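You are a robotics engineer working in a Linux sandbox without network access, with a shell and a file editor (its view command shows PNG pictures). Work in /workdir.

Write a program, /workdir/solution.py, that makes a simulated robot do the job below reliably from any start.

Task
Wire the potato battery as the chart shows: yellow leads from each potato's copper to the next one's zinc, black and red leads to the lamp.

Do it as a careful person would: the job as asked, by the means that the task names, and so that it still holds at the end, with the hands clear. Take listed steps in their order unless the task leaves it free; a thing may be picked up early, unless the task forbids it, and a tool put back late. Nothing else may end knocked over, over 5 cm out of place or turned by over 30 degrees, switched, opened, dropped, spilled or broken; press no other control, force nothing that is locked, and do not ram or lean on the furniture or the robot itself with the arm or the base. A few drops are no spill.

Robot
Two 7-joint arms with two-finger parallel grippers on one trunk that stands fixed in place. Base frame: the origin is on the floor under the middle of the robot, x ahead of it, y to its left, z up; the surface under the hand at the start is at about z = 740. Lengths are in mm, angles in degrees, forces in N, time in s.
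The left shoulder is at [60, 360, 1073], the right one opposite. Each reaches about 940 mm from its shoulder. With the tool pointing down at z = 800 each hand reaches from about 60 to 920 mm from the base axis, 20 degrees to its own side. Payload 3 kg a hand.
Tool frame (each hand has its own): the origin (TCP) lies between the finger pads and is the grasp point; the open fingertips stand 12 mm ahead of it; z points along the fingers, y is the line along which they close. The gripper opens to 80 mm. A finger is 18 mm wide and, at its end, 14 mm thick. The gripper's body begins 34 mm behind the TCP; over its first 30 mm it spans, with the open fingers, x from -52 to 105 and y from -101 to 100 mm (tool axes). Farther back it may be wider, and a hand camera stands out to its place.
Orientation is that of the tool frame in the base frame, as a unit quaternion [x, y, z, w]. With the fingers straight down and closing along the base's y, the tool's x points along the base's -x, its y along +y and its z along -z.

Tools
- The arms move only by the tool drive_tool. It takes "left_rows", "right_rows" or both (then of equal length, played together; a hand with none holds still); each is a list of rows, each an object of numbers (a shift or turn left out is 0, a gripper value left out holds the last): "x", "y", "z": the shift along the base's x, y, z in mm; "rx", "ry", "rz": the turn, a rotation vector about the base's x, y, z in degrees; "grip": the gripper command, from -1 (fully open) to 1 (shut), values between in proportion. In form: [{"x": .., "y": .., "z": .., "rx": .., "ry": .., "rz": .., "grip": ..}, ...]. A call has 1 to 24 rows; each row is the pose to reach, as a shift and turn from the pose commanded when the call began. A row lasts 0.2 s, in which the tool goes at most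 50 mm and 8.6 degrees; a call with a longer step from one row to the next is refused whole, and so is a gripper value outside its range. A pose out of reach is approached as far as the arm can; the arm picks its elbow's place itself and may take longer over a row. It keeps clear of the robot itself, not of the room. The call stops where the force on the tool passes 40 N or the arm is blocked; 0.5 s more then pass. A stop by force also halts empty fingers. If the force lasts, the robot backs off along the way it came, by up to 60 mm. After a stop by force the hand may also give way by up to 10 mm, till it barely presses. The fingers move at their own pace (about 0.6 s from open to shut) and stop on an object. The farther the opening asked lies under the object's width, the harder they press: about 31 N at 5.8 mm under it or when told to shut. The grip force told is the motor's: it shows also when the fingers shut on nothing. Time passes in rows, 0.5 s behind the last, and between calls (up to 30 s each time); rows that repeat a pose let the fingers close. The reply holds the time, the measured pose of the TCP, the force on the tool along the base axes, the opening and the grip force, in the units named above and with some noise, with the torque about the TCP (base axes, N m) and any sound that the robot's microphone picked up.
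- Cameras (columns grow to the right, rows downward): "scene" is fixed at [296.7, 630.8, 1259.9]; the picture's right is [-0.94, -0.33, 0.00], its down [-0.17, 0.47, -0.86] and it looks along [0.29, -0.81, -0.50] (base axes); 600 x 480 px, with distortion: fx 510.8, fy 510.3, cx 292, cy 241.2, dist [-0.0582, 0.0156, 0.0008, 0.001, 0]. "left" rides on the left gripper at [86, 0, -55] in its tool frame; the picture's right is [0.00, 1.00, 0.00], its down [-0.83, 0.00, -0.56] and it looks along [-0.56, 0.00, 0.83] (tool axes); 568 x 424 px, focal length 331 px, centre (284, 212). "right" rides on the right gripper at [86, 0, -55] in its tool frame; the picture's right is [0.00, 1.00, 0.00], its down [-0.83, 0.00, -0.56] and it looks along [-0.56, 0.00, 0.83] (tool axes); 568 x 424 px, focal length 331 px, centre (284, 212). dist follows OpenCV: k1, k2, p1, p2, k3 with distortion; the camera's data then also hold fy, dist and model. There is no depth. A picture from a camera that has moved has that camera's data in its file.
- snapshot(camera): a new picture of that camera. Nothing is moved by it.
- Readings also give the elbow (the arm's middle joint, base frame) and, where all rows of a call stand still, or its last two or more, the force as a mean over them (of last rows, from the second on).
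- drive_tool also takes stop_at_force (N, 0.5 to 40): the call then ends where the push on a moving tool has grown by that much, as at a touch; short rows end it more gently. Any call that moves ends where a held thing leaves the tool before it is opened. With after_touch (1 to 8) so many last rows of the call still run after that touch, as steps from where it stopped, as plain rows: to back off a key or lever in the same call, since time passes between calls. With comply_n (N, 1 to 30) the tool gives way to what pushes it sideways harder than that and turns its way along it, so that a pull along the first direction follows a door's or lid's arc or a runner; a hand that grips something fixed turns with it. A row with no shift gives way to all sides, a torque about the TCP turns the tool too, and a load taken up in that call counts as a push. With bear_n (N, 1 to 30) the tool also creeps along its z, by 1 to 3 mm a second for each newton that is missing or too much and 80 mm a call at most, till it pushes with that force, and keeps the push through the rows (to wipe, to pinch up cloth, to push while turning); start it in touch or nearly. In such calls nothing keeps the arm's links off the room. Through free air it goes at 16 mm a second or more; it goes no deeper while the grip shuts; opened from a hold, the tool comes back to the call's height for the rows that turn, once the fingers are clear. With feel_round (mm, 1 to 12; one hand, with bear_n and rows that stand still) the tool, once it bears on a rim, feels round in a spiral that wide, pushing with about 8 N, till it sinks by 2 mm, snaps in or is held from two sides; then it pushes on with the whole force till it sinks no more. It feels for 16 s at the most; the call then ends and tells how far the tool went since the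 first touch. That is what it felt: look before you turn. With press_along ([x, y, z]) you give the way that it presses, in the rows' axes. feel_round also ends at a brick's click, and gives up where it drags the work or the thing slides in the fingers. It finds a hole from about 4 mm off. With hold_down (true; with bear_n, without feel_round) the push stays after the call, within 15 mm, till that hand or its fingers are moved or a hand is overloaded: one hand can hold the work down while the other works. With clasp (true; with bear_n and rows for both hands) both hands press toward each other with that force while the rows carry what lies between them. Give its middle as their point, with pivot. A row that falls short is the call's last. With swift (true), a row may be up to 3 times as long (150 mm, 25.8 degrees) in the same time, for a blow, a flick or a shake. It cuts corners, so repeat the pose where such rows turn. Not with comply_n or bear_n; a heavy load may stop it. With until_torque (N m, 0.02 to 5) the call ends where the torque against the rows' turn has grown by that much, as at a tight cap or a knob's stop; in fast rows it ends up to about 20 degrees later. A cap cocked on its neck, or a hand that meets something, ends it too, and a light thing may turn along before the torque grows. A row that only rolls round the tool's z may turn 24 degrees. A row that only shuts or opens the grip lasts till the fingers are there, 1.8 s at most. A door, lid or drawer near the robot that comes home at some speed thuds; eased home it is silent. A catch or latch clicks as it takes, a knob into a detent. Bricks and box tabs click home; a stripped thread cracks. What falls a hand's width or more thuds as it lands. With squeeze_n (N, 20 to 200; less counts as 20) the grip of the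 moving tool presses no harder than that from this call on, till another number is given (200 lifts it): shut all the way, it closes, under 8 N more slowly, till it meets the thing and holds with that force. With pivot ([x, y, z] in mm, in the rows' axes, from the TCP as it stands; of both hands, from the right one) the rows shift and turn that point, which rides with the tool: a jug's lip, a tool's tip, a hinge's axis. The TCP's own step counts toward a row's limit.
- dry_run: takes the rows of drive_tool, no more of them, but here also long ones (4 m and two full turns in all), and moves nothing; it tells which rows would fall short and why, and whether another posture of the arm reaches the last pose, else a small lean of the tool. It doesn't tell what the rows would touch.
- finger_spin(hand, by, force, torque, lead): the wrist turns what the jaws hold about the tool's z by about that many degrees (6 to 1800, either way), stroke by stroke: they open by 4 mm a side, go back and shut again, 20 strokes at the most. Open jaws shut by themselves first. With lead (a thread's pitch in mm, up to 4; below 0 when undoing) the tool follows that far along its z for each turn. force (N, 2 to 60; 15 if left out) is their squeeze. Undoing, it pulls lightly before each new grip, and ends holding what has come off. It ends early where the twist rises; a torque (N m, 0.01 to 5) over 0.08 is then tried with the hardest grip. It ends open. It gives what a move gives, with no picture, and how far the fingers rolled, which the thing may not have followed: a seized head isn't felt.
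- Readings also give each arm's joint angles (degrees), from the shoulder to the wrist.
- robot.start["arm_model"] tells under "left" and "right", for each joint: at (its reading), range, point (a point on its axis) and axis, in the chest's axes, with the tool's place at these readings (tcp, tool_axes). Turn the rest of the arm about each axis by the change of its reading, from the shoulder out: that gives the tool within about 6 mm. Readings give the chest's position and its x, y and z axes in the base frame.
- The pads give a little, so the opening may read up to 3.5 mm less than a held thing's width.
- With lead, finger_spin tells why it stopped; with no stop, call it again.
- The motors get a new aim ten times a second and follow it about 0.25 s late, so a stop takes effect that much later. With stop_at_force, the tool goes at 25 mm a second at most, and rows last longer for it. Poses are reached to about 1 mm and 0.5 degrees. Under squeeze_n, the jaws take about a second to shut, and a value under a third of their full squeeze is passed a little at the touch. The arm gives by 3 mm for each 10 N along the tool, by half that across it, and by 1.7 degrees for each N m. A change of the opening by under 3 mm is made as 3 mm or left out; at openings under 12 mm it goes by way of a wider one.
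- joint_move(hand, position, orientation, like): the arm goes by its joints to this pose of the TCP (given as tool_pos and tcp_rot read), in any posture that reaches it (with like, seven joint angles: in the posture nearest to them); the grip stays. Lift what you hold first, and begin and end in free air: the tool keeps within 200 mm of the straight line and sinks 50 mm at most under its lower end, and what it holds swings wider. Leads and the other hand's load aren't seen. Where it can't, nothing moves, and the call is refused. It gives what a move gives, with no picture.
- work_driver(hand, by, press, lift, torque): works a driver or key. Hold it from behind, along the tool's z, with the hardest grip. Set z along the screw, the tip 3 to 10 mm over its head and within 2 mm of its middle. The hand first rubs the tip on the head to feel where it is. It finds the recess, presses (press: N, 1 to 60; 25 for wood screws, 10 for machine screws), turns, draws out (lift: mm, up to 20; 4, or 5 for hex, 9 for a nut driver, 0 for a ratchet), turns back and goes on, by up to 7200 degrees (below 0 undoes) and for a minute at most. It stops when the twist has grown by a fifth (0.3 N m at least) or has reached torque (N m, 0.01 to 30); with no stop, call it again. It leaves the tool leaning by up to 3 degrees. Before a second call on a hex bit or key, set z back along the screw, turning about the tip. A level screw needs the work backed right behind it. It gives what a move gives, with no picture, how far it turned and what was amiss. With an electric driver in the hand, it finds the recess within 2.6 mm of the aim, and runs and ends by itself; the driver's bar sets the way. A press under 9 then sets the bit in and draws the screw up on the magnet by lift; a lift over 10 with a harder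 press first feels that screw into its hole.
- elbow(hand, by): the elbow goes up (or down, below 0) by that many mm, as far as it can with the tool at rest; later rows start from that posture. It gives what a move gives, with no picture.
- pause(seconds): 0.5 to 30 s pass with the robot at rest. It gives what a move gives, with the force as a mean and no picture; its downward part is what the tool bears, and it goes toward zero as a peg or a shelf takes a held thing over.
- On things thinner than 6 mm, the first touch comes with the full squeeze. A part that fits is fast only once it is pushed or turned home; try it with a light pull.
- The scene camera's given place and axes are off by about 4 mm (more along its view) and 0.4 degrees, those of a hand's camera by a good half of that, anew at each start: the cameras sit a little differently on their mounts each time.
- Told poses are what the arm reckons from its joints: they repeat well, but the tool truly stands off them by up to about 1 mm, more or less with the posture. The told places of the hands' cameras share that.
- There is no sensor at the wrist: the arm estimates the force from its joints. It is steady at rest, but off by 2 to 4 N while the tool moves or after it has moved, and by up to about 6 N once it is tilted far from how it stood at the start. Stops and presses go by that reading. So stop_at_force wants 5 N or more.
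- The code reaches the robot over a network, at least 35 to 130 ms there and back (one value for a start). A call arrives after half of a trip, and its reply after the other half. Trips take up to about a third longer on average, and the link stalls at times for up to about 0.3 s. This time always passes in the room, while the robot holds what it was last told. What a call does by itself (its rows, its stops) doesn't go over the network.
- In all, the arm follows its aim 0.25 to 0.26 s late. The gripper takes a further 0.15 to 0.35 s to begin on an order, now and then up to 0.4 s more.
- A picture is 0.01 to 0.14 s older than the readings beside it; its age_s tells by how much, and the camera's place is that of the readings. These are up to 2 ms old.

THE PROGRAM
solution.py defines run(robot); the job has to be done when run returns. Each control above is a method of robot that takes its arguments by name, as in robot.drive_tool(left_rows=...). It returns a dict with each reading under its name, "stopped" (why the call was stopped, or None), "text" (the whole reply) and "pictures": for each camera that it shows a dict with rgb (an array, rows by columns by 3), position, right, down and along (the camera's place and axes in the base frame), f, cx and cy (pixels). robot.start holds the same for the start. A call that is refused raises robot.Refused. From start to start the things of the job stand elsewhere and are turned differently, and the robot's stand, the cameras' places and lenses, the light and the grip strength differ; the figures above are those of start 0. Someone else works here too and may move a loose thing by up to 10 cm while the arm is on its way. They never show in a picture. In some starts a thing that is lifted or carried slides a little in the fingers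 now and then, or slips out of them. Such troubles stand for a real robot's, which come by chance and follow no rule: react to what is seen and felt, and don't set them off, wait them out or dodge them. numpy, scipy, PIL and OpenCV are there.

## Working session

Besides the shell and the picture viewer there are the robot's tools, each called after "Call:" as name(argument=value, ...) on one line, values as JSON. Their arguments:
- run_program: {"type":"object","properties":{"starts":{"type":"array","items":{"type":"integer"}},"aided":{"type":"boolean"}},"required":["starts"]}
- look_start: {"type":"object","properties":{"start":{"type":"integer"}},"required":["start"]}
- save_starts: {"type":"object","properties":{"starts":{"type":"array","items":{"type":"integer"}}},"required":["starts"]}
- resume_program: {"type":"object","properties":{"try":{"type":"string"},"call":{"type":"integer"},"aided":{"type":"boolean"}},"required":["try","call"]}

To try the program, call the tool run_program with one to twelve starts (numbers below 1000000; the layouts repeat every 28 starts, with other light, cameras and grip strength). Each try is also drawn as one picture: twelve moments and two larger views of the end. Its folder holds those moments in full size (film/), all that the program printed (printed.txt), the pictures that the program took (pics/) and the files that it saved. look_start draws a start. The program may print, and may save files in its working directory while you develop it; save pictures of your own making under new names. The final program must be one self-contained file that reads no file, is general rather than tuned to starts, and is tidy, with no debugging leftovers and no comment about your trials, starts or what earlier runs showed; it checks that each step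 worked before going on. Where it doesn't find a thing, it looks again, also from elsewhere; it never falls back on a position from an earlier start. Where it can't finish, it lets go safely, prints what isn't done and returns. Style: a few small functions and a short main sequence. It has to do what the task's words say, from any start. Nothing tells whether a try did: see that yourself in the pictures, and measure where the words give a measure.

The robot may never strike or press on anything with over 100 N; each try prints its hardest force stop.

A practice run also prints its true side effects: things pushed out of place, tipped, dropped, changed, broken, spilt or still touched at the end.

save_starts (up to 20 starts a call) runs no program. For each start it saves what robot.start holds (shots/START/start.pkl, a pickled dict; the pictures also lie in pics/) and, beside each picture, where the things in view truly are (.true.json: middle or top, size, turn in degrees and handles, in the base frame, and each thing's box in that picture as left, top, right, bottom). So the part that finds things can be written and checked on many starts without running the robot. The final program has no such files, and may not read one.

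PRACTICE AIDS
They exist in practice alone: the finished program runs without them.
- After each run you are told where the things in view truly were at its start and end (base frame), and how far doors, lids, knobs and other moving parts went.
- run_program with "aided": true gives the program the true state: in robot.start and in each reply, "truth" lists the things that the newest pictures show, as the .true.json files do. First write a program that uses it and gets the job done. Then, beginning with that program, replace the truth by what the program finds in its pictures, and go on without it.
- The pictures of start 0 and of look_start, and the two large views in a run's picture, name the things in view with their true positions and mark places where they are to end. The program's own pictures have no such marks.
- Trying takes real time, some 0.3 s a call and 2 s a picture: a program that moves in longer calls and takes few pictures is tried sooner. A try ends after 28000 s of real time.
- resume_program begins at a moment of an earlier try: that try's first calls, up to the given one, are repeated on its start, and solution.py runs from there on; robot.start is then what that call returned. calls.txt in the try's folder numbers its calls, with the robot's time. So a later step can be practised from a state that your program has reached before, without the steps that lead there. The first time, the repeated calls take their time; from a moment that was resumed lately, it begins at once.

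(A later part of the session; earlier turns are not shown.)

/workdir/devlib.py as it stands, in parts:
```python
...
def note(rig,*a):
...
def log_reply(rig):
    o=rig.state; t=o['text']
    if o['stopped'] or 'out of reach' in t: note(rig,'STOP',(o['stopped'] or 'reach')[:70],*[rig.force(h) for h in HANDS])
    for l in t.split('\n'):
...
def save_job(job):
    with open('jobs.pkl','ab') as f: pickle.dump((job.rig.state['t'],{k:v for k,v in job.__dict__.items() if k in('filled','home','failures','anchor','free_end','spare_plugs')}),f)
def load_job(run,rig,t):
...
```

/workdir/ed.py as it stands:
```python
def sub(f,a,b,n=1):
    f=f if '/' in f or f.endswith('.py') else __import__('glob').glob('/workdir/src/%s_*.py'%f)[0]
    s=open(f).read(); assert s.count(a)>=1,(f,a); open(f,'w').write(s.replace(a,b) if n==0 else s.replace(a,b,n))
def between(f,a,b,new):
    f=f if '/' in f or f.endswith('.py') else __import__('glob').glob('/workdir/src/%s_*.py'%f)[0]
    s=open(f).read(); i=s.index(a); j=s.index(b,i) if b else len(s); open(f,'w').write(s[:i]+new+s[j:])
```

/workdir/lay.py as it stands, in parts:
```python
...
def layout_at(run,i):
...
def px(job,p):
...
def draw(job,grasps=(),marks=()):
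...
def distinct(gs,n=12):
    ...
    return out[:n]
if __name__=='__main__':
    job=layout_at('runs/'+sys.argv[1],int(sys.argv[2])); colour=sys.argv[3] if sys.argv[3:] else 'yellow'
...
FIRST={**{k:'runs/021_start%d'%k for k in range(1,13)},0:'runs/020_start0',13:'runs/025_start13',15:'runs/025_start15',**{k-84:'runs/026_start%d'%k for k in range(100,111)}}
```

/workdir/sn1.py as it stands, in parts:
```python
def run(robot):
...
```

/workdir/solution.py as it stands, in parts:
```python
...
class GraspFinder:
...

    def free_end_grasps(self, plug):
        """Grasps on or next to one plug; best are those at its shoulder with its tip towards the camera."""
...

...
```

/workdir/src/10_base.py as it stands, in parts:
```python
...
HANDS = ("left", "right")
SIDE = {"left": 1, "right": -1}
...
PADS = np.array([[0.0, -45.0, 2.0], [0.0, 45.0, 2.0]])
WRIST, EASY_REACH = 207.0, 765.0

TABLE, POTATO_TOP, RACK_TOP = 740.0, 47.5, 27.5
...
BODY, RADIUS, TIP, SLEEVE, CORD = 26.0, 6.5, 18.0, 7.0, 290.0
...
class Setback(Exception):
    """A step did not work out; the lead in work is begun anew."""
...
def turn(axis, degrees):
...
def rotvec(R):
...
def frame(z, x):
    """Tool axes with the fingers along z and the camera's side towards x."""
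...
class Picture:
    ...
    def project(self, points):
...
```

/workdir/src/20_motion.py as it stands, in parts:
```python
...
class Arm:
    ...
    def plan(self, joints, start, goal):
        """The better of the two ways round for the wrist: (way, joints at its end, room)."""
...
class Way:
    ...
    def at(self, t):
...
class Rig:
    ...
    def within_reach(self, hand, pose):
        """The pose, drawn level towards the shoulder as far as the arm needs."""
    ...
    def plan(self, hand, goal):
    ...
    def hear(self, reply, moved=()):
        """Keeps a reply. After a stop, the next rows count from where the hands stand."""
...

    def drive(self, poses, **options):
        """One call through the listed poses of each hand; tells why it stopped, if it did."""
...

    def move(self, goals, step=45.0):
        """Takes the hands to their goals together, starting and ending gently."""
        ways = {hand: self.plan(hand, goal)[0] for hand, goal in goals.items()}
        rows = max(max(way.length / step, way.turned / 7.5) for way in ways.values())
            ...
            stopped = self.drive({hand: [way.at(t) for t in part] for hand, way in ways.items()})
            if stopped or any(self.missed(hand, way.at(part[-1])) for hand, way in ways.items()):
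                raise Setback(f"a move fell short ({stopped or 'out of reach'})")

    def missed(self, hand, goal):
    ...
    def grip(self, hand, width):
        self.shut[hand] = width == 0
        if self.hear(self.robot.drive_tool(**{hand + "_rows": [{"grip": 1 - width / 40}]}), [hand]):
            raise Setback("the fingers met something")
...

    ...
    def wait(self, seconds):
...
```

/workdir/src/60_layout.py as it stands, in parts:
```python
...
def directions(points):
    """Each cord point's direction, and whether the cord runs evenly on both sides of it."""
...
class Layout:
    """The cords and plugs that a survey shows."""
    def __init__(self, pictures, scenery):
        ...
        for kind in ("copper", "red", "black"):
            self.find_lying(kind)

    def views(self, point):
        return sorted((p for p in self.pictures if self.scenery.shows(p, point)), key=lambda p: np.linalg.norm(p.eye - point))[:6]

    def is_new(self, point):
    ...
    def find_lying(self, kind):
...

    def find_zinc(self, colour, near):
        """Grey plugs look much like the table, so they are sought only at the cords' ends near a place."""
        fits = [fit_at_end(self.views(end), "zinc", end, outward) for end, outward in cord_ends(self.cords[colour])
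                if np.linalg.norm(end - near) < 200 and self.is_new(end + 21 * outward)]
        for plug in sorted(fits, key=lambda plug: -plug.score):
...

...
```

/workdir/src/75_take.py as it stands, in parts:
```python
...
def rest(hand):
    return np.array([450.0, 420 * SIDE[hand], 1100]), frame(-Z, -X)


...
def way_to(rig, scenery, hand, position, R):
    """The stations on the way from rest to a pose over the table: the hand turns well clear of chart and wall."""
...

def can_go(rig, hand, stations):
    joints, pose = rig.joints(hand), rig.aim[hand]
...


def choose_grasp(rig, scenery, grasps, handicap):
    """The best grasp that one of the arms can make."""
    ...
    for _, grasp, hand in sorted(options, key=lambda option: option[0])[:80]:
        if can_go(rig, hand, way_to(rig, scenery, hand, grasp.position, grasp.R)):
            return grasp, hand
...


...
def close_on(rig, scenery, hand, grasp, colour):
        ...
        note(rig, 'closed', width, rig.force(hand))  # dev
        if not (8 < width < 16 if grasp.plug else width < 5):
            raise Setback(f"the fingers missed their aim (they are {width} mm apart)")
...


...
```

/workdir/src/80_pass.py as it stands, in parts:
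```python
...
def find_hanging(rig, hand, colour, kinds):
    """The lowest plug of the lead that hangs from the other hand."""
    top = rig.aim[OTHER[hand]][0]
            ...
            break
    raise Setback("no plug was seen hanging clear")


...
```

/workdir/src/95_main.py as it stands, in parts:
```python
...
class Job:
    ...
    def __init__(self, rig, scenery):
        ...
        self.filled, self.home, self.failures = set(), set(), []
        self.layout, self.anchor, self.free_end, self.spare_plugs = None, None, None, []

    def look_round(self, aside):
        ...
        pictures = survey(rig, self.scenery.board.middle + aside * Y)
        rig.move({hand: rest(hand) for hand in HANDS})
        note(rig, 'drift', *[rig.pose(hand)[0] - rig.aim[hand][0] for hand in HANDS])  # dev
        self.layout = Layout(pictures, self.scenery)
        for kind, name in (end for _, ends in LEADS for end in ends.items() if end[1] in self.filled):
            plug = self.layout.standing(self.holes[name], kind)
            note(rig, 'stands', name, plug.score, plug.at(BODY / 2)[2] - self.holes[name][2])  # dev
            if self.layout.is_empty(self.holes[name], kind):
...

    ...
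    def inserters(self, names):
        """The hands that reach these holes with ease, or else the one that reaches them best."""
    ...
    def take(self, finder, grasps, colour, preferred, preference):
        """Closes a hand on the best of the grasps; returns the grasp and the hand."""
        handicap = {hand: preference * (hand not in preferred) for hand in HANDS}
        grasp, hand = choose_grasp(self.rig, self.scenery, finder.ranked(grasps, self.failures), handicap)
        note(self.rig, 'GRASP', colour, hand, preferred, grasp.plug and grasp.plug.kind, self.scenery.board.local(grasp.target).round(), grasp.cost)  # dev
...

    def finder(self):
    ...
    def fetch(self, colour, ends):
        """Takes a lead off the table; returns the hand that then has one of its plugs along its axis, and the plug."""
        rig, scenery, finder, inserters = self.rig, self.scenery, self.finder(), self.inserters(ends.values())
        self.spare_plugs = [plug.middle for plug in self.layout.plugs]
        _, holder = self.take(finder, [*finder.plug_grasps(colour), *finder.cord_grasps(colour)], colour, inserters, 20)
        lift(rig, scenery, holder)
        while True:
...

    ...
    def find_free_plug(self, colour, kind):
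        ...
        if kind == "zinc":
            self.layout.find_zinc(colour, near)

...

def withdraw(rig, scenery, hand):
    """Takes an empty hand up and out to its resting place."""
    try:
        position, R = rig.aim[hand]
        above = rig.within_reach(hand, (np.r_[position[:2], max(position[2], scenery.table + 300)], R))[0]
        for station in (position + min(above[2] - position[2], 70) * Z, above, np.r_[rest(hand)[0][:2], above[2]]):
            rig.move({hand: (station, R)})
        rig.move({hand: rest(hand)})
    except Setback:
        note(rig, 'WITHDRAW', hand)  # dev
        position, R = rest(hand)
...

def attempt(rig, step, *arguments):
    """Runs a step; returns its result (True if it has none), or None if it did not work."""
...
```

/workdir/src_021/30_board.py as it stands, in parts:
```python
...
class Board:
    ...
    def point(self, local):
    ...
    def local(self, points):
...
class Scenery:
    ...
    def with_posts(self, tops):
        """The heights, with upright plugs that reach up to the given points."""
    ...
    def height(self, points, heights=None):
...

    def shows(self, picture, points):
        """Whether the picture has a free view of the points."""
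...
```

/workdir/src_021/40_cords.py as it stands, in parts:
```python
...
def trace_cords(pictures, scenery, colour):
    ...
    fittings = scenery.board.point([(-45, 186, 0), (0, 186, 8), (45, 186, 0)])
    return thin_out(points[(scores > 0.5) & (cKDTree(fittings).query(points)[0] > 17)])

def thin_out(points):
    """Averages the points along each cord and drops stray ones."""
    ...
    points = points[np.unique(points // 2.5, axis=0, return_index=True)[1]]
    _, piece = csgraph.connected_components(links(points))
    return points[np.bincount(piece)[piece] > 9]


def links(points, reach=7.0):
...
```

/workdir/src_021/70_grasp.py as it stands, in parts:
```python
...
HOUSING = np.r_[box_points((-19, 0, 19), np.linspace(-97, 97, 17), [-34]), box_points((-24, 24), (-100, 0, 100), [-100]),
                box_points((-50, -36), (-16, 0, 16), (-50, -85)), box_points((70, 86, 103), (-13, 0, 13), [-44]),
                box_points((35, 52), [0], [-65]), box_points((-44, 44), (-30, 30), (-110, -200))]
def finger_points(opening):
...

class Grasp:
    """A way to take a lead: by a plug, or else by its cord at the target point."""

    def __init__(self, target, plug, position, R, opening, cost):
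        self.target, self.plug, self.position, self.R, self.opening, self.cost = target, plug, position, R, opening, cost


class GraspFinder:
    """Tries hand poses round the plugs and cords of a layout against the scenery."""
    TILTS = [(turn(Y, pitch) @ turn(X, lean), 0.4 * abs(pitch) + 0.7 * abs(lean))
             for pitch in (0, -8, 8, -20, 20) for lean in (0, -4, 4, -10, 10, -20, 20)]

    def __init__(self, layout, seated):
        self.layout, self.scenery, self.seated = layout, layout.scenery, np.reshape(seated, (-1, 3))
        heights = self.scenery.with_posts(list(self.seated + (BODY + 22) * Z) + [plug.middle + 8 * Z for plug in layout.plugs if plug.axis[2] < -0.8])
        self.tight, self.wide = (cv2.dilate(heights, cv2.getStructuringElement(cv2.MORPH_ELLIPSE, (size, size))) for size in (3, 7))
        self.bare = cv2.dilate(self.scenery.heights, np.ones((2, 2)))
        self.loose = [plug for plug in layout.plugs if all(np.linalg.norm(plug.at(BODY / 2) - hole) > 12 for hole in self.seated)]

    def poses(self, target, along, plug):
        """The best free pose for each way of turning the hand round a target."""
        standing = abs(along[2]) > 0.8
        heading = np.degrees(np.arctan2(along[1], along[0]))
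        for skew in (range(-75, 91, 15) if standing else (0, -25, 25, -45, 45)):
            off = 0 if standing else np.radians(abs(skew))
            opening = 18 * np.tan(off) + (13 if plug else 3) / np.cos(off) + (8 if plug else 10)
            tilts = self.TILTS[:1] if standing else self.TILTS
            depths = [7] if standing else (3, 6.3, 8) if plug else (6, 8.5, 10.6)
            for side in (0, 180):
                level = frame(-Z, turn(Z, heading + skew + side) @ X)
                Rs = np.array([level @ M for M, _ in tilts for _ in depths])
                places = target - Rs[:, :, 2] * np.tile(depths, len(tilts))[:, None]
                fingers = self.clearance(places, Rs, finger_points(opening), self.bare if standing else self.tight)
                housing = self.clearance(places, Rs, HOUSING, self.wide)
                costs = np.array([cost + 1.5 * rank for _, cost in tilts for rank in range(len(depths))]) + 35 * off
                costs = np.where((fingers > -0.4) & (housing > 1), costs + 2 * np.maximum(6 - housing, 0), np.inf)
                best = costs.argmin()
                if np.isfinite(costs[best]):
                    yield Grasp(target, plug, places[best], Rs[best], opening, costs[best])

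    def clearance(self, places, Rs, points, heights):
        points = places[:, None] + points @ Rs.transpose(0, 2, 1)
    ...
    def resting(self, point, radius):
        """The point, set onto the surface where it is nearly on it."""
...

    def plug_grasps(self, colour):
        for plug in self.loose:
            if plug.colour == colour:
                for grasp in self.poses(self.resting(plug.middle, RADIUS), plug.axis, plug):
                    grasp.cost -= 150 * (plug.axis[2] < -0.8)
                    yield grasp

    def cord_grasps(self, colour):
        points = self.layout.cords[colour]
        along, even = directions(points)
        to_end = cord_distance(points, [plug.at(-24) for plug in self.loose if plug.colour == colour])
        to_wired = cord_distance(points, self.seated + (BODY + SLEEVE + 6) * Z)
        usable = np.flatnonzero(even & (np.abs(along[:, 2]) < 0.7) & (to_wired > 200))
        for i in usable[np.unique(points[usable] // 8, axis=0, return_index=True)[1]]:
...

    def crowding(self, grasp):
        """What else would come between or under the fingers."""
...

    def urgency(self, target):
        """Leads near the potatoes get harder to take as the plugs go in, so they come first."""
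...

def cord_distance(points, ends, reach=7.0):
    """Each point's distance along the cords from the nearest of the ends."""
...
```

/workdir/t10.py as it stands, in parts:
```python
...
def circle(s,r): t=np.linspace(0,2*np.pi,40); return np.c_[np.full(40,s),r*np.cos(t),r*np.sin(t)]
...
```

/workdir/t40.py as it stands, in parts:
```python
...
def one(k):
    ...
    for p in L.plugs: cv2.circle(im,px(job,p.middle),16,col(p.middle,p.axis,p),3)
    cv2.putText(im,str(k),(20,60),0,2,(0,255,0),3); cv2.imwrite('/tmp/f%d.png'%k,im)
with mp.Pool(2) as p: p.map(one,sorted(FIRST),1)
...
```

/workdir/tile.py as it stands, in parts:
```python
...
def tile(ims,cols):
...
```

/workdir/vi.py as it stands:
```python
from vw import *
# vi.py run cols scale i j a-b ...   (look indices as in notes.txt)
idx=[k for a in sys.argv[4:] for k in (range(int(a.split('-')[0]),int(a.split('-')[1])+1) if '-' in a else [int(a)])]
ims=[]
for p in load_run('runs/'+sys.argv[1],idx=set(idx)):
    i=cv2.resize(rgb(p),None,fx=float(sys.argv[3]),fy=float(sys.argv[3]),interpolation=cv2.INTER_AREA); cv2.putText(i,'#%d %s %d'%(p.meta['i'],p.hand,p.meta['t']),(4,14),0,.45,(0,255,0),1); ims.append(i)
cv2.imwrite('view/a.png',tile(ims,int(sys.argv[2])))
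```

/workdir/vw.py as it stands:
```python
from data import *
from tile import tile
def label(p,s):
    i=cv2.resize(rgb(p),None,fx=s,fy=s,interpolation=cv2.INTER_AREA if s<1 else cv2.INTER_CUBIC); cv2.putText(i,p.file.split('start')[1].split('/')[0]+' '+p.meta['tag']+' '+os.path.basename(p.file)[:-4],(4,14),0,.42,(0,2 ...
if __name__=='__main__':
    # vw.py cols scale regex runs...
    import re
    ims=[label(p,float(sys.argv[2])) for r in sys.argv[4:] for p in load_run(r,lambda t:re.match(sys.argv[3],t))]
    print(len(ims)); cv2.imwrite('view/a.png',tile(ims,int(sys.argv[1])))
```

Call:
resume_program(try="026_start109", call=623)

```text
start 109: the program ran to its end; ended at 879 s after 85 calls; force stops 0; side effects: pb lead yellow02 b is still touched; picture: runs/030_start109/film.png
truly, at the start (base frame, mm): black lead middle [548.0, 310.0, 744.0]; black lamp plug middle [495.0, 267.0, 746.0], turned -145.0 degrees; zinc nail plug middle [529.0, 281.0, 746.0], turned -165.0 degrees; red lead middle [416.0, 145.0, 742.0]; red lamp plug middle [425.0, 7.0, 747.0], turned -7.0 degrees; copper strip plug middle [451.0, 171.0, 747.0], turned -65.0 degrees; yellow lead middle [642.0, 296.0, 753.0]; copper strip plug middle [644.0, 270.0, 746.0], turned -64.0 degrees; zinc nail plug middle [685.0, 268.0, 746.0], turned -148.0 degrees; yellow lead middle [454.0, -151.0, 757.0]; copper strip plug middle [471.0, -41.0, 746.0], turned -4.0 degrees; zinc nail plug middle [461.0, -171.0, 746.0], turned 122.0 degrees; yellow lead middle [519.0, -334.0, 758.0]; copper strip plug middle [500.0, -339.0, 746.0], turned 65.0 degrees; zinc nail plug middle [540.0, -348.0, 746.0], turned 133.0 degrees; yellow lead middle [443.0, -190.0, 756.0]
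truly, at the end (base frame, mm): black lead middle [548.0, 310.0, 744.0]; black lamp plug middle [495.0, 267.0, 746.0], turned -145.0 degrees; zinc nail plug middle [529.0, 281.0, 746.0], turned -165.0 degrees; red lead middle [416.0, 145.0, 742.0]; red lamp plug middle [425.0, 7.0, 747.0], turned -7.0 degrees; copper strip plug middle [451.0, 171.0, 747.0], turned -65.0 degrees; yellow lead middle [579.0, -31.0, 1178.0]; copper strip plug middle [578.0, -29.0, 1001.0], turned 64.0 degrees; zinc nail plug middle [580.0, -62.0, 1330.0], turned -2.0 degrees; yellow lead middle [529.0, -60.0, 794.0]; copper strip plug middle [560.0, 6.0, 795.0], turned 89.0 degrees; zinc nail plug middle [560.0, -52.0, 795.0], turned -152.0 degrees; yellow lead middle [519.0, -334.0, 758.0]; zinc nail plug middle [540.0, -348.0, 746.0], turned 133.0 degrees; yellow lead middle [535.0, -151.0, 799.0]; copper strip plug middle [560.0, -92.0, 795.0], turned -87.0 degrees
(array([ 580.6,  150.4, 1041.4]), array([[-0.,  1.,  0.],
       [ 0.,  0., -1.],
       [-1.,  0., -0.]])) [ 580.6  -69.9 1330.5]
5 [np.int64(175), np.int64(327), np.int64(422), np.int64(311), np.int64(187)]
9 [np.int64(219), np.int64(345), np.int64(393), np.int64(301), np.int64(194)]
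14 [np.int64(230), np.int64(346), np.int64(371), np.int64(270), np.int64(190)]
18 [np.int64(288), np.int64(286), np.int64(283), np.int64(284), np.int64(279)]
23 [np.int64(281), np.int64(279), np.int64(277), np.int64(277), np.int64(277)]
27 [np.int64(277), np.int64(278), np.int64(280), np.int64(277), np.int64(276)]
32 [np.int64(279), np.int64(279), np.int64(277), np.int64(278), np.int64(276)]
36 [np.int64(278), np.int64(276), np.int64(278), np.int64(278), np.int64(278)]
41 [np.int64(278), np.int64(277), np.int64(278), np.int64(281), np.int64(278)]
45 [np.int64(276), np.int64(278), np.int64(277), np.int64(277), np.int64(277)]
50 [np.int64(281), np.int64(281), np.int64(277), np.int64(278), np.int64(278)]
54 [np.int64(278), np.int64(277), np.int64(281), np.int64(279), np.int64(278)]
59 [np.int64(277), np.int64(277), np.int64(277), np.int64(281), np.int64(277)]
64 [np.int64(278), np.int64(278), np.int64(278), np.int64(277), np.int64(276)]
```

```bash
cd /workdir && python lay.py 026_start102 769 | head -8; python - <<'E'
import cv2
a=cv2.imread('view/a.png')[60:700,400:1250]
import subprocess; subprocess.run('python vi.py 026_start102 2 0.75 770 818 865 889',shell=True)
b=cv2.imread('view/a.png'); import numpy as np
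cv2.imwrite('view/a.png',np.hstack([a[:b.shape[0]],b]))
E
grep -A3 -E '#(769|793|817|888) GRASP' runs/026_start102/notes.txt | grep closed
```

```text
[ 68. -69.   6.] copper 101
3234 #770 closed 24.8 [4.7 -0.3 13.8]
3304 #794 closed 11.5 [-0.2 3.3 5.9]
3375 #818 closed 10.5 [0.1 2.1 0.4]
3552 #889 closed 11.2 [-0.6 3.3 -1.3]
```

View /workdir/view/a.png

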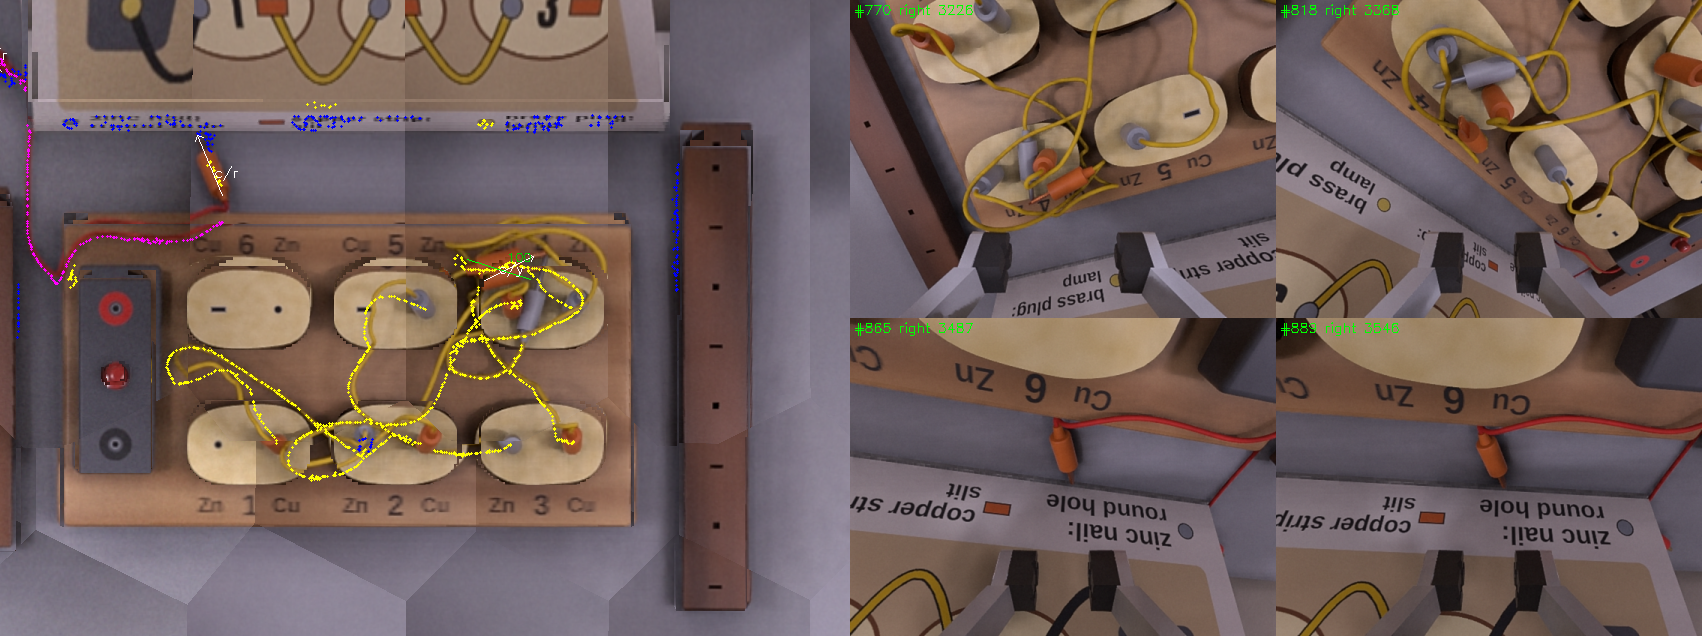

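```bash
cd /workdir && cp -r src src_026 && python - <<'E'
from ed import *
# ---- motion
sub('20','''    def move(self, goals, step=45.0):
        """Takes the hands to their goals together, starting and ending gently."""
''','''    def move(self, goals, step=45.0, again=True):
        """Takes the hands to their goals together, starting and ending gently; an arm that falls short raises its elbow and goes on."""
''')
sub('20','''            if stopped or any(self.missed(hand, way.at(part[-1])) for hand, way in ways.items()):
                raise Setback(f"a move fell short ({stopped or 'out of reach'})")
''','''            short = [hand for hand, way in ways.items() if self.missed(hand, way.at(part[-1]))]
            if stopped or (short and not again):
                raise Setback(f"a move fell short ({stopped or 'out of reach'})")
            if short:
                self.hear(self.robot.elbow(hand=short[0], by=300), short)
                return self.move(goals, step, again=False)

    def unwind(self, hand, pose):
        """Goes to a pose by the joints, into the arm's plain posture with the elbow on top."""
        self.hear(self.robot.joint_move(hand=hand, position=pose[0].tolist(), like=PLAIN_POSTURE,
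                                        orientation=Rotation.from_matrix(pose[1]).as_quat().tolist()))
        self.aim[hand] = self.pose(hand)

    def can_go(self, hand, stations):
        """Whether the joints have room on the way through the stations, and the robot finds it in reach."""
        joints, pose, path = self.joints(hand), self.aim[hand], []
        for goal in stations:
            way, joints, room = self.arms[hand].plan(joints, pose, goal)
            pose, path = goal, path + [way.at(t) for t in (1 / 3, 2 / 3, 1)]
            if room < 4:
                return False
        return "fall short" not in self.robot.dry_run(**self.rows({hand: path}))["text"]
''')
between('20','    def drive(self','    def move(self','''    def rows(self, poses):
        def row(hand, position, R):
            step = np.r_[position - self.aim[hand][0], rotvec(R @ self.aim[hand][1].T)]
            return dict(zip(("x", "y", "z", "rx", "ry", "rz"), step.tolist()))

        return {hand + "_rows": [row(hand, *pose) for pose in path] for hand, path in poses.items()}

    def drive(self, poses, **options):
        """One call through the listed poses of each hand; tells why it stopped, if it did."""
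        reply = self.robot.drive_tool(**self.rows(poses), **options)
        self.aim.update({hand: path[-1] for hand, path in poses.items()})
        return self.hear(reply, poses)

''')
sub('20','[{"grip": 1 - width / 40}]','[{"grip": max(1 - width / 40, -1)}]')
sub('10','WRIST, EASY_REACH = 207.0, 765.0\n','WRIST, EASY_REACH, PLAIN_POSTURE = 207.0, 765.0, [20, -15, 0, 135, 0, 60, 0]\n')
sub('75','np.array([450.0, 420 * SIDE[hand], 1100])','np.array([450.0, 540 * SIDE[hand], 1100])')
between('75','def can_go','def choose_grasp','')
sub('75','if can_go(rig, hand, way_to(rig, scenery, hand, grasp.position, grasp.R)):','if rig.can_go(hand, way_to(rig, scenery, hand, grasp.position, grasp.R)):')
sub('20','like=PLAIN_POSTURE,','like=(PLAIN_POSTURE * SIDE[hand] ** np.arange(1, 8)).tolist(),')
sub('10','[20, -15, 0, 135, 0, 60, 0]','np.array([25, -15, 0, 135, 0, 60, 25])')
between('95','def withdraw','def attempt','''def withdraw(rig, scenery, hand):
    """Takes an empty hand up and out to its resting place."""
    position, R = rig.aim[hand]
    above = rig.within_reach(hand, (np.r_[position[:2], max(position[2], scenery.table + 300)], R))[0]
    for station in (position + min(above[2] - position[2], 70) * Z, above, np.r_[rest(hand)[0][:2], above[2]]):
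        attempt(rig, rig.move, {hand: (station, R)})
    rig.unwind(hand, rest(hand))


''')
sub('95','''        rig.move({hand: rest(hand) for hand in HANDS})
        note(rig, 'drift', *[rig.pose(hand)[0] - rig.aim[hand][0] for hand in HANDS])  # dev
''','''        rig.move({hand: rest(hand) for hand in HANDS})
        note(rig, 'drift', *[np.degrees(rig.joints(hand)).round() for hand in HANDS])  # dev
        for hand in HANDS:
            rig.unwind(hand, rest(hand))
        note(rig, 'plain', *[np.degrees(rig.joints(hand)).round() for hand in HANDS], *[rig.pose(hand)[0] - rest(hand)[0] for hand in HANDS])  # dev
''')
# ---- hanging: wait for a swing to end
sub('80','''            break
    raise Setback("no plug was seen hanging clear")''','''            break
        rig.wait(1 if plugs else 20)
    raise Setback("no plug was seen hanging clear")''')
sub('80','"""The lowest plug of the lead that hangs from the other hand."""','"""The lowest plug of the lead that hangs from the other hand; where none is seen, it may still be swinging."""')
E
sed -i "s/note(rig,'STOP',(o\['stopped'\] or 'reach')\[:70\]/note(rig,'STOP',(o['stopped'] or 'reach '+t.split('as the arm can:')[-1].split('(')[-1])[:70]/" devlib.py; grep -n "'STOP'" devlib.py | cut -c1-220
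```

```text
48:    if o['stopped'] or 'out of reach' in t: note(rig,'STOP',(o['stopped'] or 'reach '+t.split('as the arm can:')[-1].split('(')[-1])[:70],*[rig.force(h) for h in HANDS])
```

```bash
cd /workdir && python - <<'E'
from ed import *
between('70','class Grasp:','    def clearance','''class Grasp:
    """A way to take a lead: by a plug, or else by its cord at the target point; widest is what the shut fingers may then hold."""

    def __init__(self, target, plug, position, R, opening, cost):
        self.target, self.plug, self.position, self.R, self.opening, self.cost = target, plug, position, R, opening, cost
        self.ready, self.widest = False, 16 if plug else 5


class GraspFinder:
    """Tries hand poses round the plugs and cords of a layout against the scenery."""
    TILTS = [(turn(Y, pitch) @ turn(X, lean), 0.4 * abs(pitch) + 0.7 * abs(lean))
             for pitch in (0, -8, 8, -20, 20) for lean in (0, -4, 4, -10, 10, -20, 20)]

    def __init__(self, layout, seated):
        self.layout, self.scenery, self.seated = layout, layout.scenery, np.reshape(seated, (-1, 3))
        heights = self.scenery.with_posts(list(self.seated + (BODY + 22) * Z) + [plug.middle + 8 * Z for plug in layout.plugs if plug.axis[2] < -0.8])
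        self.tight, self.wide = (cv2.dilate(heights, cv2.getStructuringElement(cv2.MORPH_ELLIPSE, (size, size))) for size in (3, 7))
        self.bare = cv2.dilate(self.scenery.heights, np.ones((2, 2)))
        self.loose = [plug for plug in layout.plugs if all(np.linalg.norm(plug.at(BODY / 2) - hole) > 12 for hole in self.seated)]

    def poses(self, target, along, plug, skews=(0, -25, 25, -45, 45)):
        """The best free pose for each way of turning the hand round a target."""
        standing = abs(along[2]) > 0.8
        heading = np.degrees(np.arctan2(along[1], along[0]))
        for skew in (range(-75, 91, 15) if standing else skews):
            off = 0 if standing else np.radians(abs(skew))
            opening = min(18 * np.tan(off) + (13 if plug else 3) / np.cos(off) + (8 if plug else 10), 66)
            tilts = self.TILTS[:1] if standing else self.TILTS
            depths = [7] if standing else (6, 8.5, 10.6) if not plug else (3, 6.3, 8) if off < 1 else [8.5]
            for side in (0, 180):
                level = frame(-Z, turn(Z, heading + skew + side) @ X)
                Rs = np.array([level @ M for M, _ in tilts for _ in depths])
                places = target - Rs[:, :, 2] * np.tile(depths, len(tilts))[:, None]
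                fingers = self.clearance(places, Rs, finger_points(opening), self.bare if standing else self.tight)
                housing = self.clearance(places, Rs, HOUSING, self.wide)
                costs = np.array([cost + 1.5 * rank for _, cost in tilts for rank in range(len(depths))]) + 35 * off + 50 * (off > 1)
                costs = np.where((fingers > -0.4) & (housing > 1), costs + 2 * np.maximum(6 - housing, 0), np.inf)
                best = costs.argmin()
                if np.isfinite(costs[best]):
                    yield Grasp(target, plug, places[best], Rs[best], opening, costs[best])

''')
between('70','    def plug_grasps','    def free_end_grasps','''    def plug_grasps(self, colour):
        """Grasps across the plugs' bodies; where there is no room for that, from tip to sleeve."""
        for plug in (plug for plug in self.loose if plug.colour == colour):
            across = list(self.poses(self.resting(plug.middle, RADIUS), plug.axis, plug))
            for grasp in across:
                grasp.cost += 40 * (plug.kind == "zinc") - 150 * (plug.axis[2] < -0.8)
                yield grasp
            if not across and abs(plug.axis[2]) < 0.4:
                for grasp in self.poses(self.resting(plug.at((TIP - SLEEVE) / 2), RADIUS), plug.axis, plug, range(60, 121, 10)):
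                    grasp.widest = 56
                    yield grasp

''')
between('70','    def cord_grasps','    def crowding','''    def maybe_wired(self, points, before):
        """Which cord points a wired lead could reach, and that did not lie there before the wiring began."""
        in_reach = cKDTree(self.seated + (BODY + SLEEVE) * Z).query(points, 2)[0].sum(1) < CORD
        moved = cKDTree(before).query(points)[0] > 4
        return in_reach & np.array([moved[group].mean() > 0.3 for group in cKDTree(points).query_ball_point(points, 15.0)], bool)

    def cord_grasps(self, colour, before):
        """Grasps on the cords, best near a lead's end; short pieces and what may be wired already are in doubt."""
        points = self.layout.cords[colour]
        along, even = directions(points)
        to_end = cord_distance(points, [plug.at(-24) for plug in self.loose if plug.colour == colour])
        to_wired = cord_distance(points, self.seated + (BODY + SLEEVE + 6) * Z)
        doubt = 150 * (piece_sizes(points) < 20) + self.maybe_wired(points, before) * np.where(to_end < 70, 100, 500) * (colour == "yellow")
        usable = np.flatnonzero(even & (np.abs(along[:, 2]) < 0.7) & (to_wired > np.minimum(2 * to_end, 200)))
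        for i in usable[np.unique(points[usable] // 8, axis=0, return_index=True)[1]]:
            target = self.resting(points[i], 1.5)
            from_end = min(to_end[i], abs(CORD - to_end[i])) if np.isfinite(to_end[i]) else 90
            for grasp in list(self.poses(target, along[i], None)) or self.poses(target, along[i], None, (-60, 60, -69, 69)):
                grasp.cost += 30 + 0.7 * max(from_end - 50, 0) + 10 * (target[2] < self.scenery.height(target) + 3) + doubt[i]
                yield grasp

''')
between('70','    def urgency','def cord_distance','''    def urgency(self, targets, colour):
        """Leads near the potatoes get harder to take as the plugs go in, so they come first; above all those behind the board."""
        points = self.layout.cords[colour]
        x, y, _ = self.scenery.board.local(points).T
        behind = points[cord_distance(points, points[(x > 100) & (x < 160) & (np.abs(y - 20) < 170)]) < 150]
        x, y, _ = self.scenery.board.local(targets).T
        near = np.select([(np.abs(y) > 235) | (x > 190), x > 60, x > -110], [0, 70, 50], 15)
        return near + 120 * (cKDTree(behind).query(targets)[0] < 35)

    def ranked(self, found, colour, failures):
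        """The grasps, best first; places where one failed come late."""
        for grasp, urgency in zip(found, self.urgency(np.reshape([grasp.target for grasp in found], (-1, 3)), colour)):
            grasp.cost += sum(cost * (np.linalg.norm(grasp.target - place) < reach) for place, reach, cost in failures) - urgency
        found = sorted(found, key=lambda grasp: grasp.cost)[:400]
        for grasp in found:
            grasp.cost += self.crowding(grasp)
        return sorted(found, key=lambda grasp: grasp.cost)


''')
sub('40','''    _, piece = csgraph.connected_components(links(points))
    return points[np.bincount(piece)[piece] > 9]
''','''    return points[piece_sizes(points) > 9]


def piece_sizes(points):
    """For each point, the number of points in its connected piece of cord."""
    _, piece = csgraph.connected_components(links(points))
    return np.bincount(piece)[piece]
''')
sub('40','''    return thin_out(points[(scores > 0.5) & (cKDTree(fittings).query(points)[0] > 17)])''',
'''    on_table = np.abs(scenery.board.local(points)[:, 1] - 31) < 482
    return thin_out(points[(scores > 0.5) & on_table & (cKDTree(fittings).query(points)[0] > 17)])''')
sub('60','''            self.find_lying(kind)

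''','''            self.find_lying(kind)
        bodies = cKDTree(np.reshape([plug.at(np.arange(-10.0, 32, 3)) for plug in self.plugs], (-1, 3)))
        self.cords = {colour: points[bodies.query(points)[0] > RADIUS] for colour, points in self.cords.items()}

''')
sub('60','''    def find_zinc(self, colour, near):
        """Grey plugs look much like the table, so they are sought only at the cords' ends near a place."""''','''    def find_zinc(self, colour, wanted):
        """Grey plugs look much like the table, so they are sought only at those ends of the cords where one is wanted."""''')
sub('60','if np.linalg.norm(end - near) < 200 and self.is_new','if wanted(end) and self.is_new')
sub('95','self.layout.find_zinc(colour, near)','self.layout.find_zinc(colour, lambda end: np.linalg.norm(end - near) < 200)')
sub('95','finder.ranked(grasps, self.failures)','finder.ranked(grasps, colour, self.failures)')
sub('95','''        rig, scenery, finder, inserters = self.rig, self.scenery, self.finder(), self.inserters(ends.values())
        self.spare_plugs = [plug.middle for plug in self.layout.plugs]
        _, holder = self.take(finder, [*finder.plug_grasps(colour), *finder.cord_grasps(colour)], colour, inserters, 20)
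''','''        rig, scenery, inserters = self.rig, self.scenery, self.inserters(ends.values())
        if "zinc" in ends:
            self.layout.find_zinc(colour, scenery.is_hemmed_in)
        finder, self.spare_plugs = self.finder(), [plug.middle for plug in self.layout.plugs]
        _, holder = self.take(finder, [*finder.plug_grasps(colour), *finder.cord_grasps(colour, self.unwired)], colour, inserters, 20)
''')
sub('95','''        self.layout = Layout(pictures, self.scenery)
''','''        self.layout = Layout(pictures, self.scenery)
        if not self.filled:
            self.unwired = self.layout.cords["yellow"]
''')
sub('95','self.layout, self.anchor, self.free_end, self.spare_plugs = None, None, None, []','self.layout, self.unwired, self.anchor, self.free_end, self.spare_plugs = None, None, None, None, []')
sub('30','''    def shows(self, picture, points):''','''    def is_hemmed_in(self, point):
        """Whether a point lies down between the board and the chart or a rack."""
        x, y, _ = self.board.local(point)
        return -130 < x < 160 and abs(y - 31) < 235 and point[2] < self.table + 20

    def shows(self, picture, points):''')
sub('75','if not (8 < width < 16 if grasp.plug else width < 5):','if not (8 if grasp.plug else -1) < width < grasp.widest:')
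sub('devlib.py',"'spare_plugs')","'spare_plugs','unwired')")
between('lay.py',"if __name__",'FIRST=','''def options(run,i,colour='yellow'):
    job=layout_at(run,i); job.unwired=layout_at(run,40).layout.cords['yellow']
    if colour!='red': job.layout.find_zinc(colour,job.scenery.is_hemmed_in)
    F=job.finder(); return job,F.ranked([*F.plug_grasps(colour),*F.cord_grasps(colour,job.unwired)],colour,job.failures)
if __name__=='__main__':
    job,gs=options('runs/'+sys.argv[1],int(sys.argv[2]),*sys.argv[3:])
    for g in distinct(gs): print(job.scenery.board.local(g.target).round(),g.plug and g.plug.kind,round(g.cost),round(g.opening))
    cv2.imwrite('view/a.png',draw(job,distinct(gs)))
''')
E
rm /tmp/lay_*; cat > t41.py <<'E'
from lay import *
import multiprocessing as mp
def one(k):
    t=time.time(); job,gs=options(FIRST[k],40); gs=distinct(gs,30)
    im=draw(job,gs[:14]); cv2.circle(im,px(job,gs[0].target),22,(0,0,255),3)
    cv2.putText(im,str(k),(170,60),0,2,(0,255,0),3); cv2.imwrite('/tmp/f%d.png'%k,im)
    return '%d %.0fs '%(k,time.time()-t)+' '.join('%s%s:%d/%d'%(job.scenery.board.local(g.target).round()[:2].astype(int),(g.plug and g.plug.kind[0]) or '',g.cost,g.opening) for g in gs[:3])
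ks=[int(a) for a in sys.argv[1:]] or sorted(FIRST)
with mp.Pool(2) as p: print('\n'.join(p.map(one,ks,1)))
cv2.imwrite('view/a.png',tile([cv2.resize(cv2.imread('/tmp/f%d.png'%k)[:,150:],None,fx=.65,fy=.65,interpolation=cv2.INTER_AREA) for k in ks],2))
E
time OMP_NUM_THREADS=1 python t41.py 19 20 12 5 2 9
```

```text
19 23s [-99 -38]:-13/13 [  89 -192]:-7/13 [  74 -224]:-6/13
20 22s [ 173 -234]:-140/13 [ 199 -235]:-37/32 [ -40 -186]:-16/13
12 23s [ 122 -136]:-134/21 [107 -72]:-62/21 [131 271]:-61/13
5 22s [ 128 -106]:-142/13 [120 -53]:-121/13 [ 102 -112]:-94/13
2 20s [119 106]:-116/21 [100  88]:-105/21 [101 -24]:-104/32
9 21s [  95 -133]:-138/13 [   0 -141]:-116/13 [  69 -144]:-97/32
real	1m7.747s
user	2m8.454s
sys	0m3.728s
```

View /workdir/view/a.png

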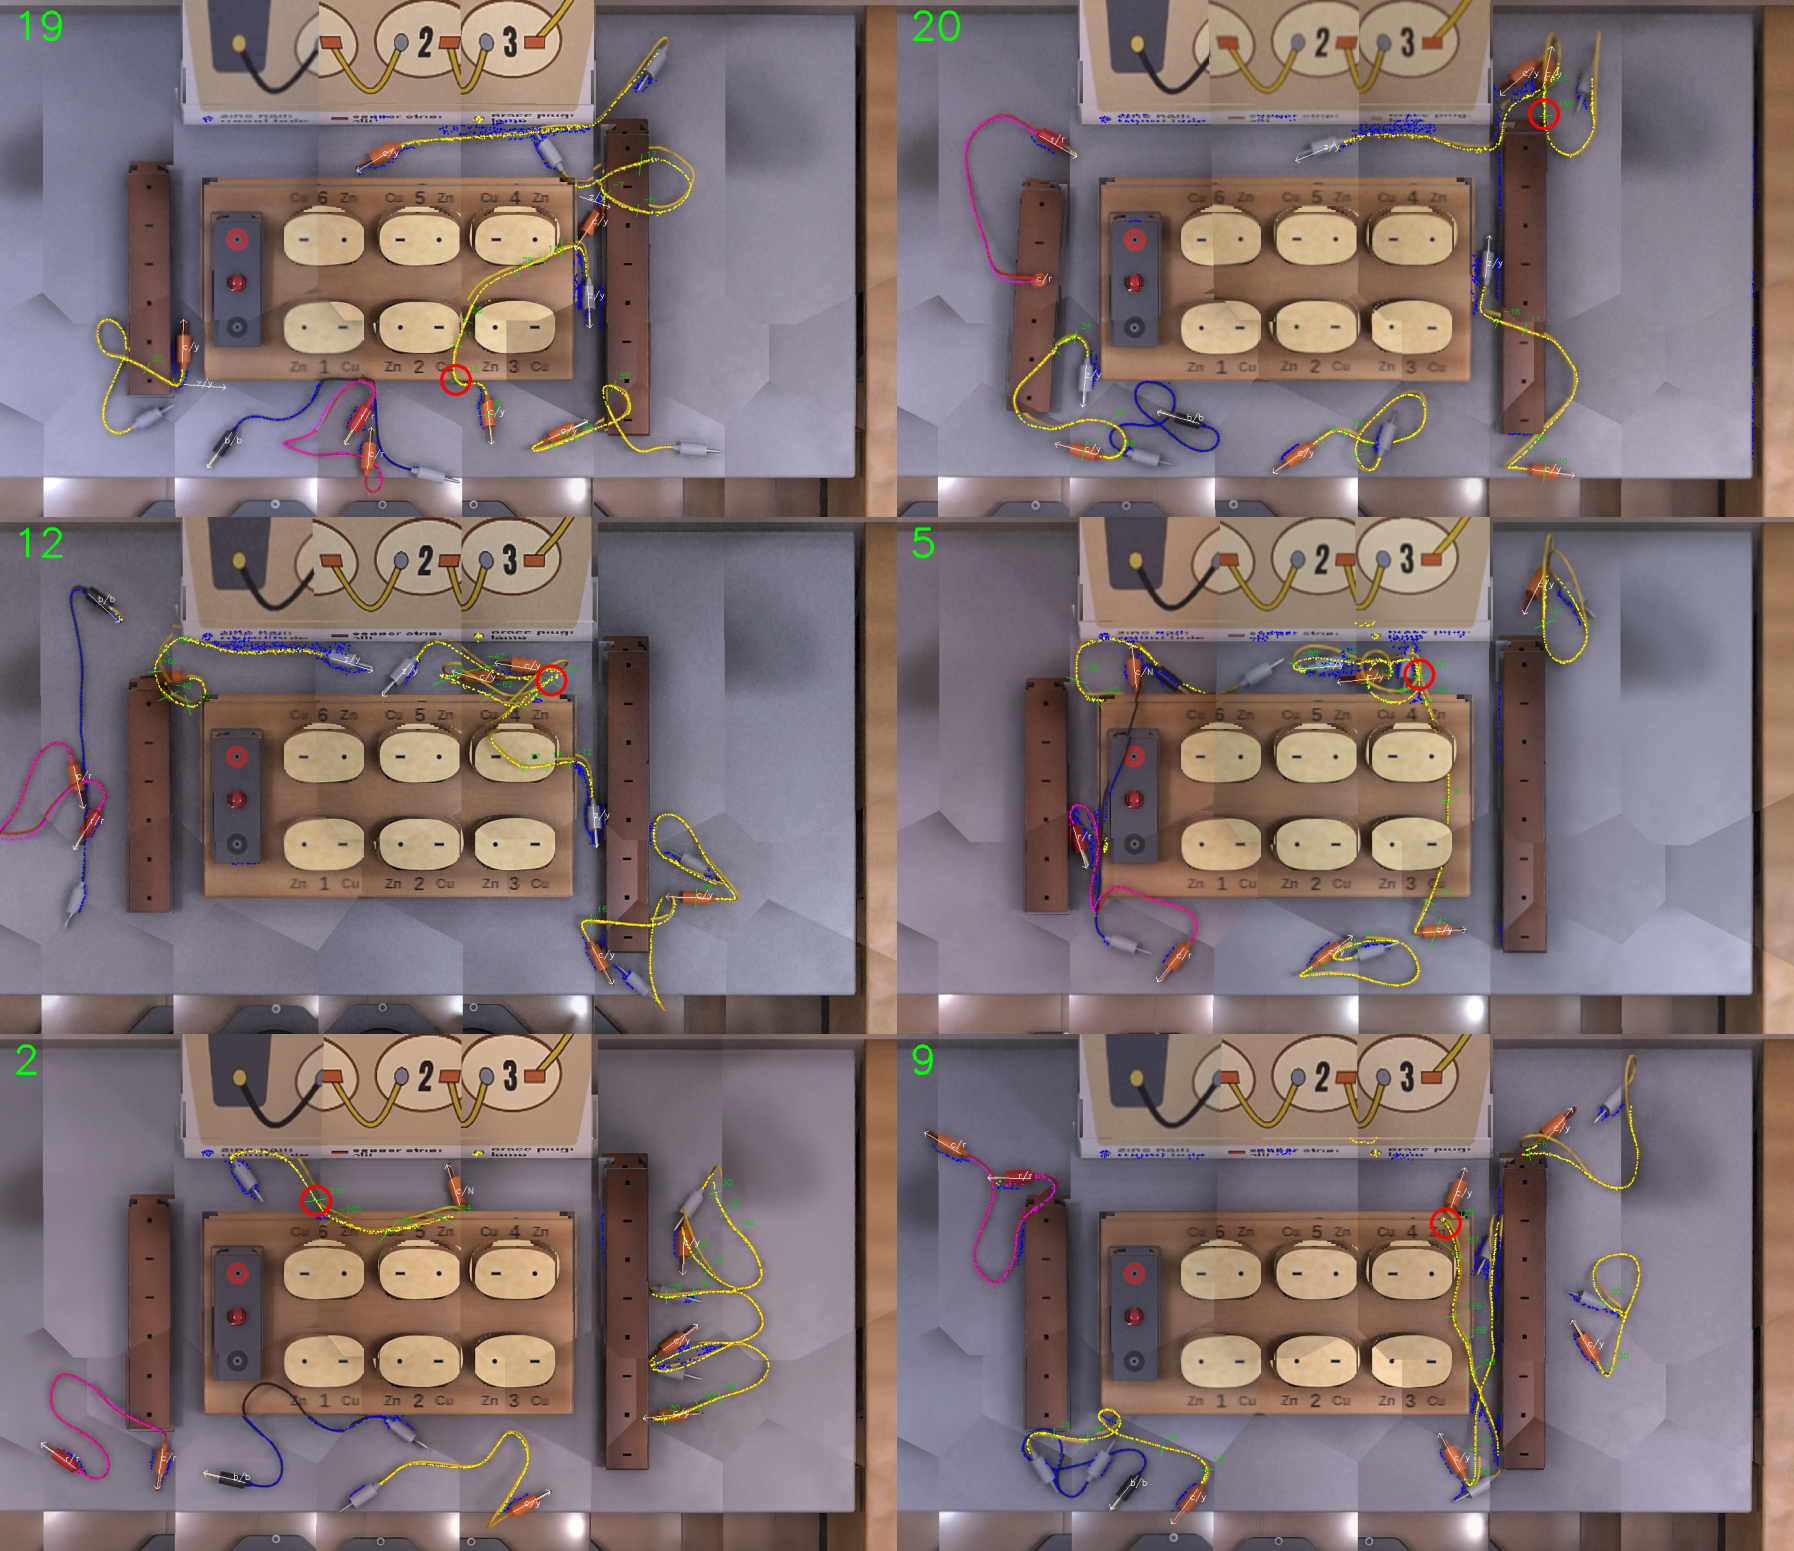

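```bash
cd /workdir && python - <<'E'
from ed import *
between('70','    def poses(self','    def clearance','''    def poses(self, target, along, plug, skews=(0, -25, 25, -45, 45)):
        """The best free pose for each way of turning the hand round a target."""
        standing = abs(along[2]) > 0.8
        heading = np.degrees(np.arctan2(along[1], along[0]))
        for skew, side in itertools.product(range(-75, 91, 15) if standing else skews, (0, 180)):
            off = 0 if standing else np.radians(abs(skew))
            opening = min(18 * abs(np.tan(off)) + (13 if plug else 3) / abs(np.cos(off)) + (8 if plug else 10), 66)
            holds = self.HOLDS["standing" if standing else "cord" if not plug else "across" if off < 1 else "lengthwise"]
            options = list(itertools.product(self.TILTS[:1] if standing else self.TILTS, holds))
            Rs = frame(-Z, turn(Z, heading + skew + side) @ X) @ np.array([M for (M, _), _ in options])
            places = target - np.einsum("nij,nj->ni", Rs, [(aside, 0, depth) for _, (aside, depth, _) in options])
            fingers = self.clearance(places, Rs, finger_points(opening), self.bare if standing else self.tight)
            housing, margin = (self.clearance(places, Rs, HOUSING, heights) for heights in (self.tight, self.wide))
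            costs = [tilt[1] + hold[2] for tilt, hold in options] + 2 * np.clip(6 - margin, 0, 5) + 50 * (margin < 1) + 35 * off + 40 * (off > 1)
            costs = np.where((fingers > -0.4) & (housing > 1), costs, np.inf)
            best = costs.argmin()
            if np.isfinite(costs[best]):
                yield Grasp(target, plug, places[best], Rs[best], opening, costs[best])

''')
sub('70','''             for pitch in (0, -8, 8, -20, 20) for lean in (0, -4, 4, -10, 10, -20, 20)]
''','''             for pitch in (0, -4, 4, -10, 10, -20, 20) for lean in (0, -4, 4, -10, 10, -20, 20)]
    # Where the target lies between the pads (aside, ahead), and what that costs.
    HOLDS = {"standing": [(0, 7, 0)], "cord": [(0, 6, 0), (0, 8.5, 1.5), (0, 10.6, 3)], "across": [(0, 3, 0), (0, 6.3, 1.5), (0, 8, 3)],
             "lengthwise": [(aside, 8.5, 4 * abs(aside)) for aside in (0, -4, 4, -8, 8, -12, 12)]}
''')
sub('70','''                grasp.cost += 40 * (plug.kind == "zinc") - 150''','''                grasp.cost += 40 * (plug.kind == "zinc") - 150''')
sub('70','range(60, 121, 10)):','(-60, 60, -70, 70, -80, 80, 90)):')
sub('70','            if not across and abs','            if min([grasp.cost for grasp in across], default=99) > 70 and abs')
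E
cat > t42.py <<'E'
from lay import *
import multiprocessing as mp
def one(k):
    job=layout_at(FIRST[k],40); n=len(job.layout.plugs); job.layout.find_zinc('yellow',job.scenery.is_hemmed_in); out=[]
    for p in job.layout.plugs[n:]:
        v=job.layout.views(p.middle)[0]; c=v.project(p.middle).astype(int); i=cv2.copyMakeBorder(rgb(v),50,50,50,50,0)[c[1]:c[1]+100,c[0]:c[0]+100]; i=cv2.resize(i,(150,150))
        a,b=((v.project(p.at(np.array([-13,31.])))-c+50)*1.5).astype(int); cv2.arrowedLine(i,tuple(a),tuple(b),(0,255,0),1)
        cv2.putText(i,'%d %.2f %s'%(k,p.score,str(p.colour)[0]),(3,14),0,.5,(0,255,0),1); out.append((p.score,i))
    return out
with mp.Pool(2) as p: r=sum(p.map(one,sorted(FIRST),1),[])
cv2.imwrite('view/a.png',tile([i for s,i in sorted(r,key=lambda x:-x[0])],11))
E
time OMP_NUM_THREADS=1 python t42.py
```

```text
real	1m36.959s
user	3m10.035s
sys	0m1.144s
```

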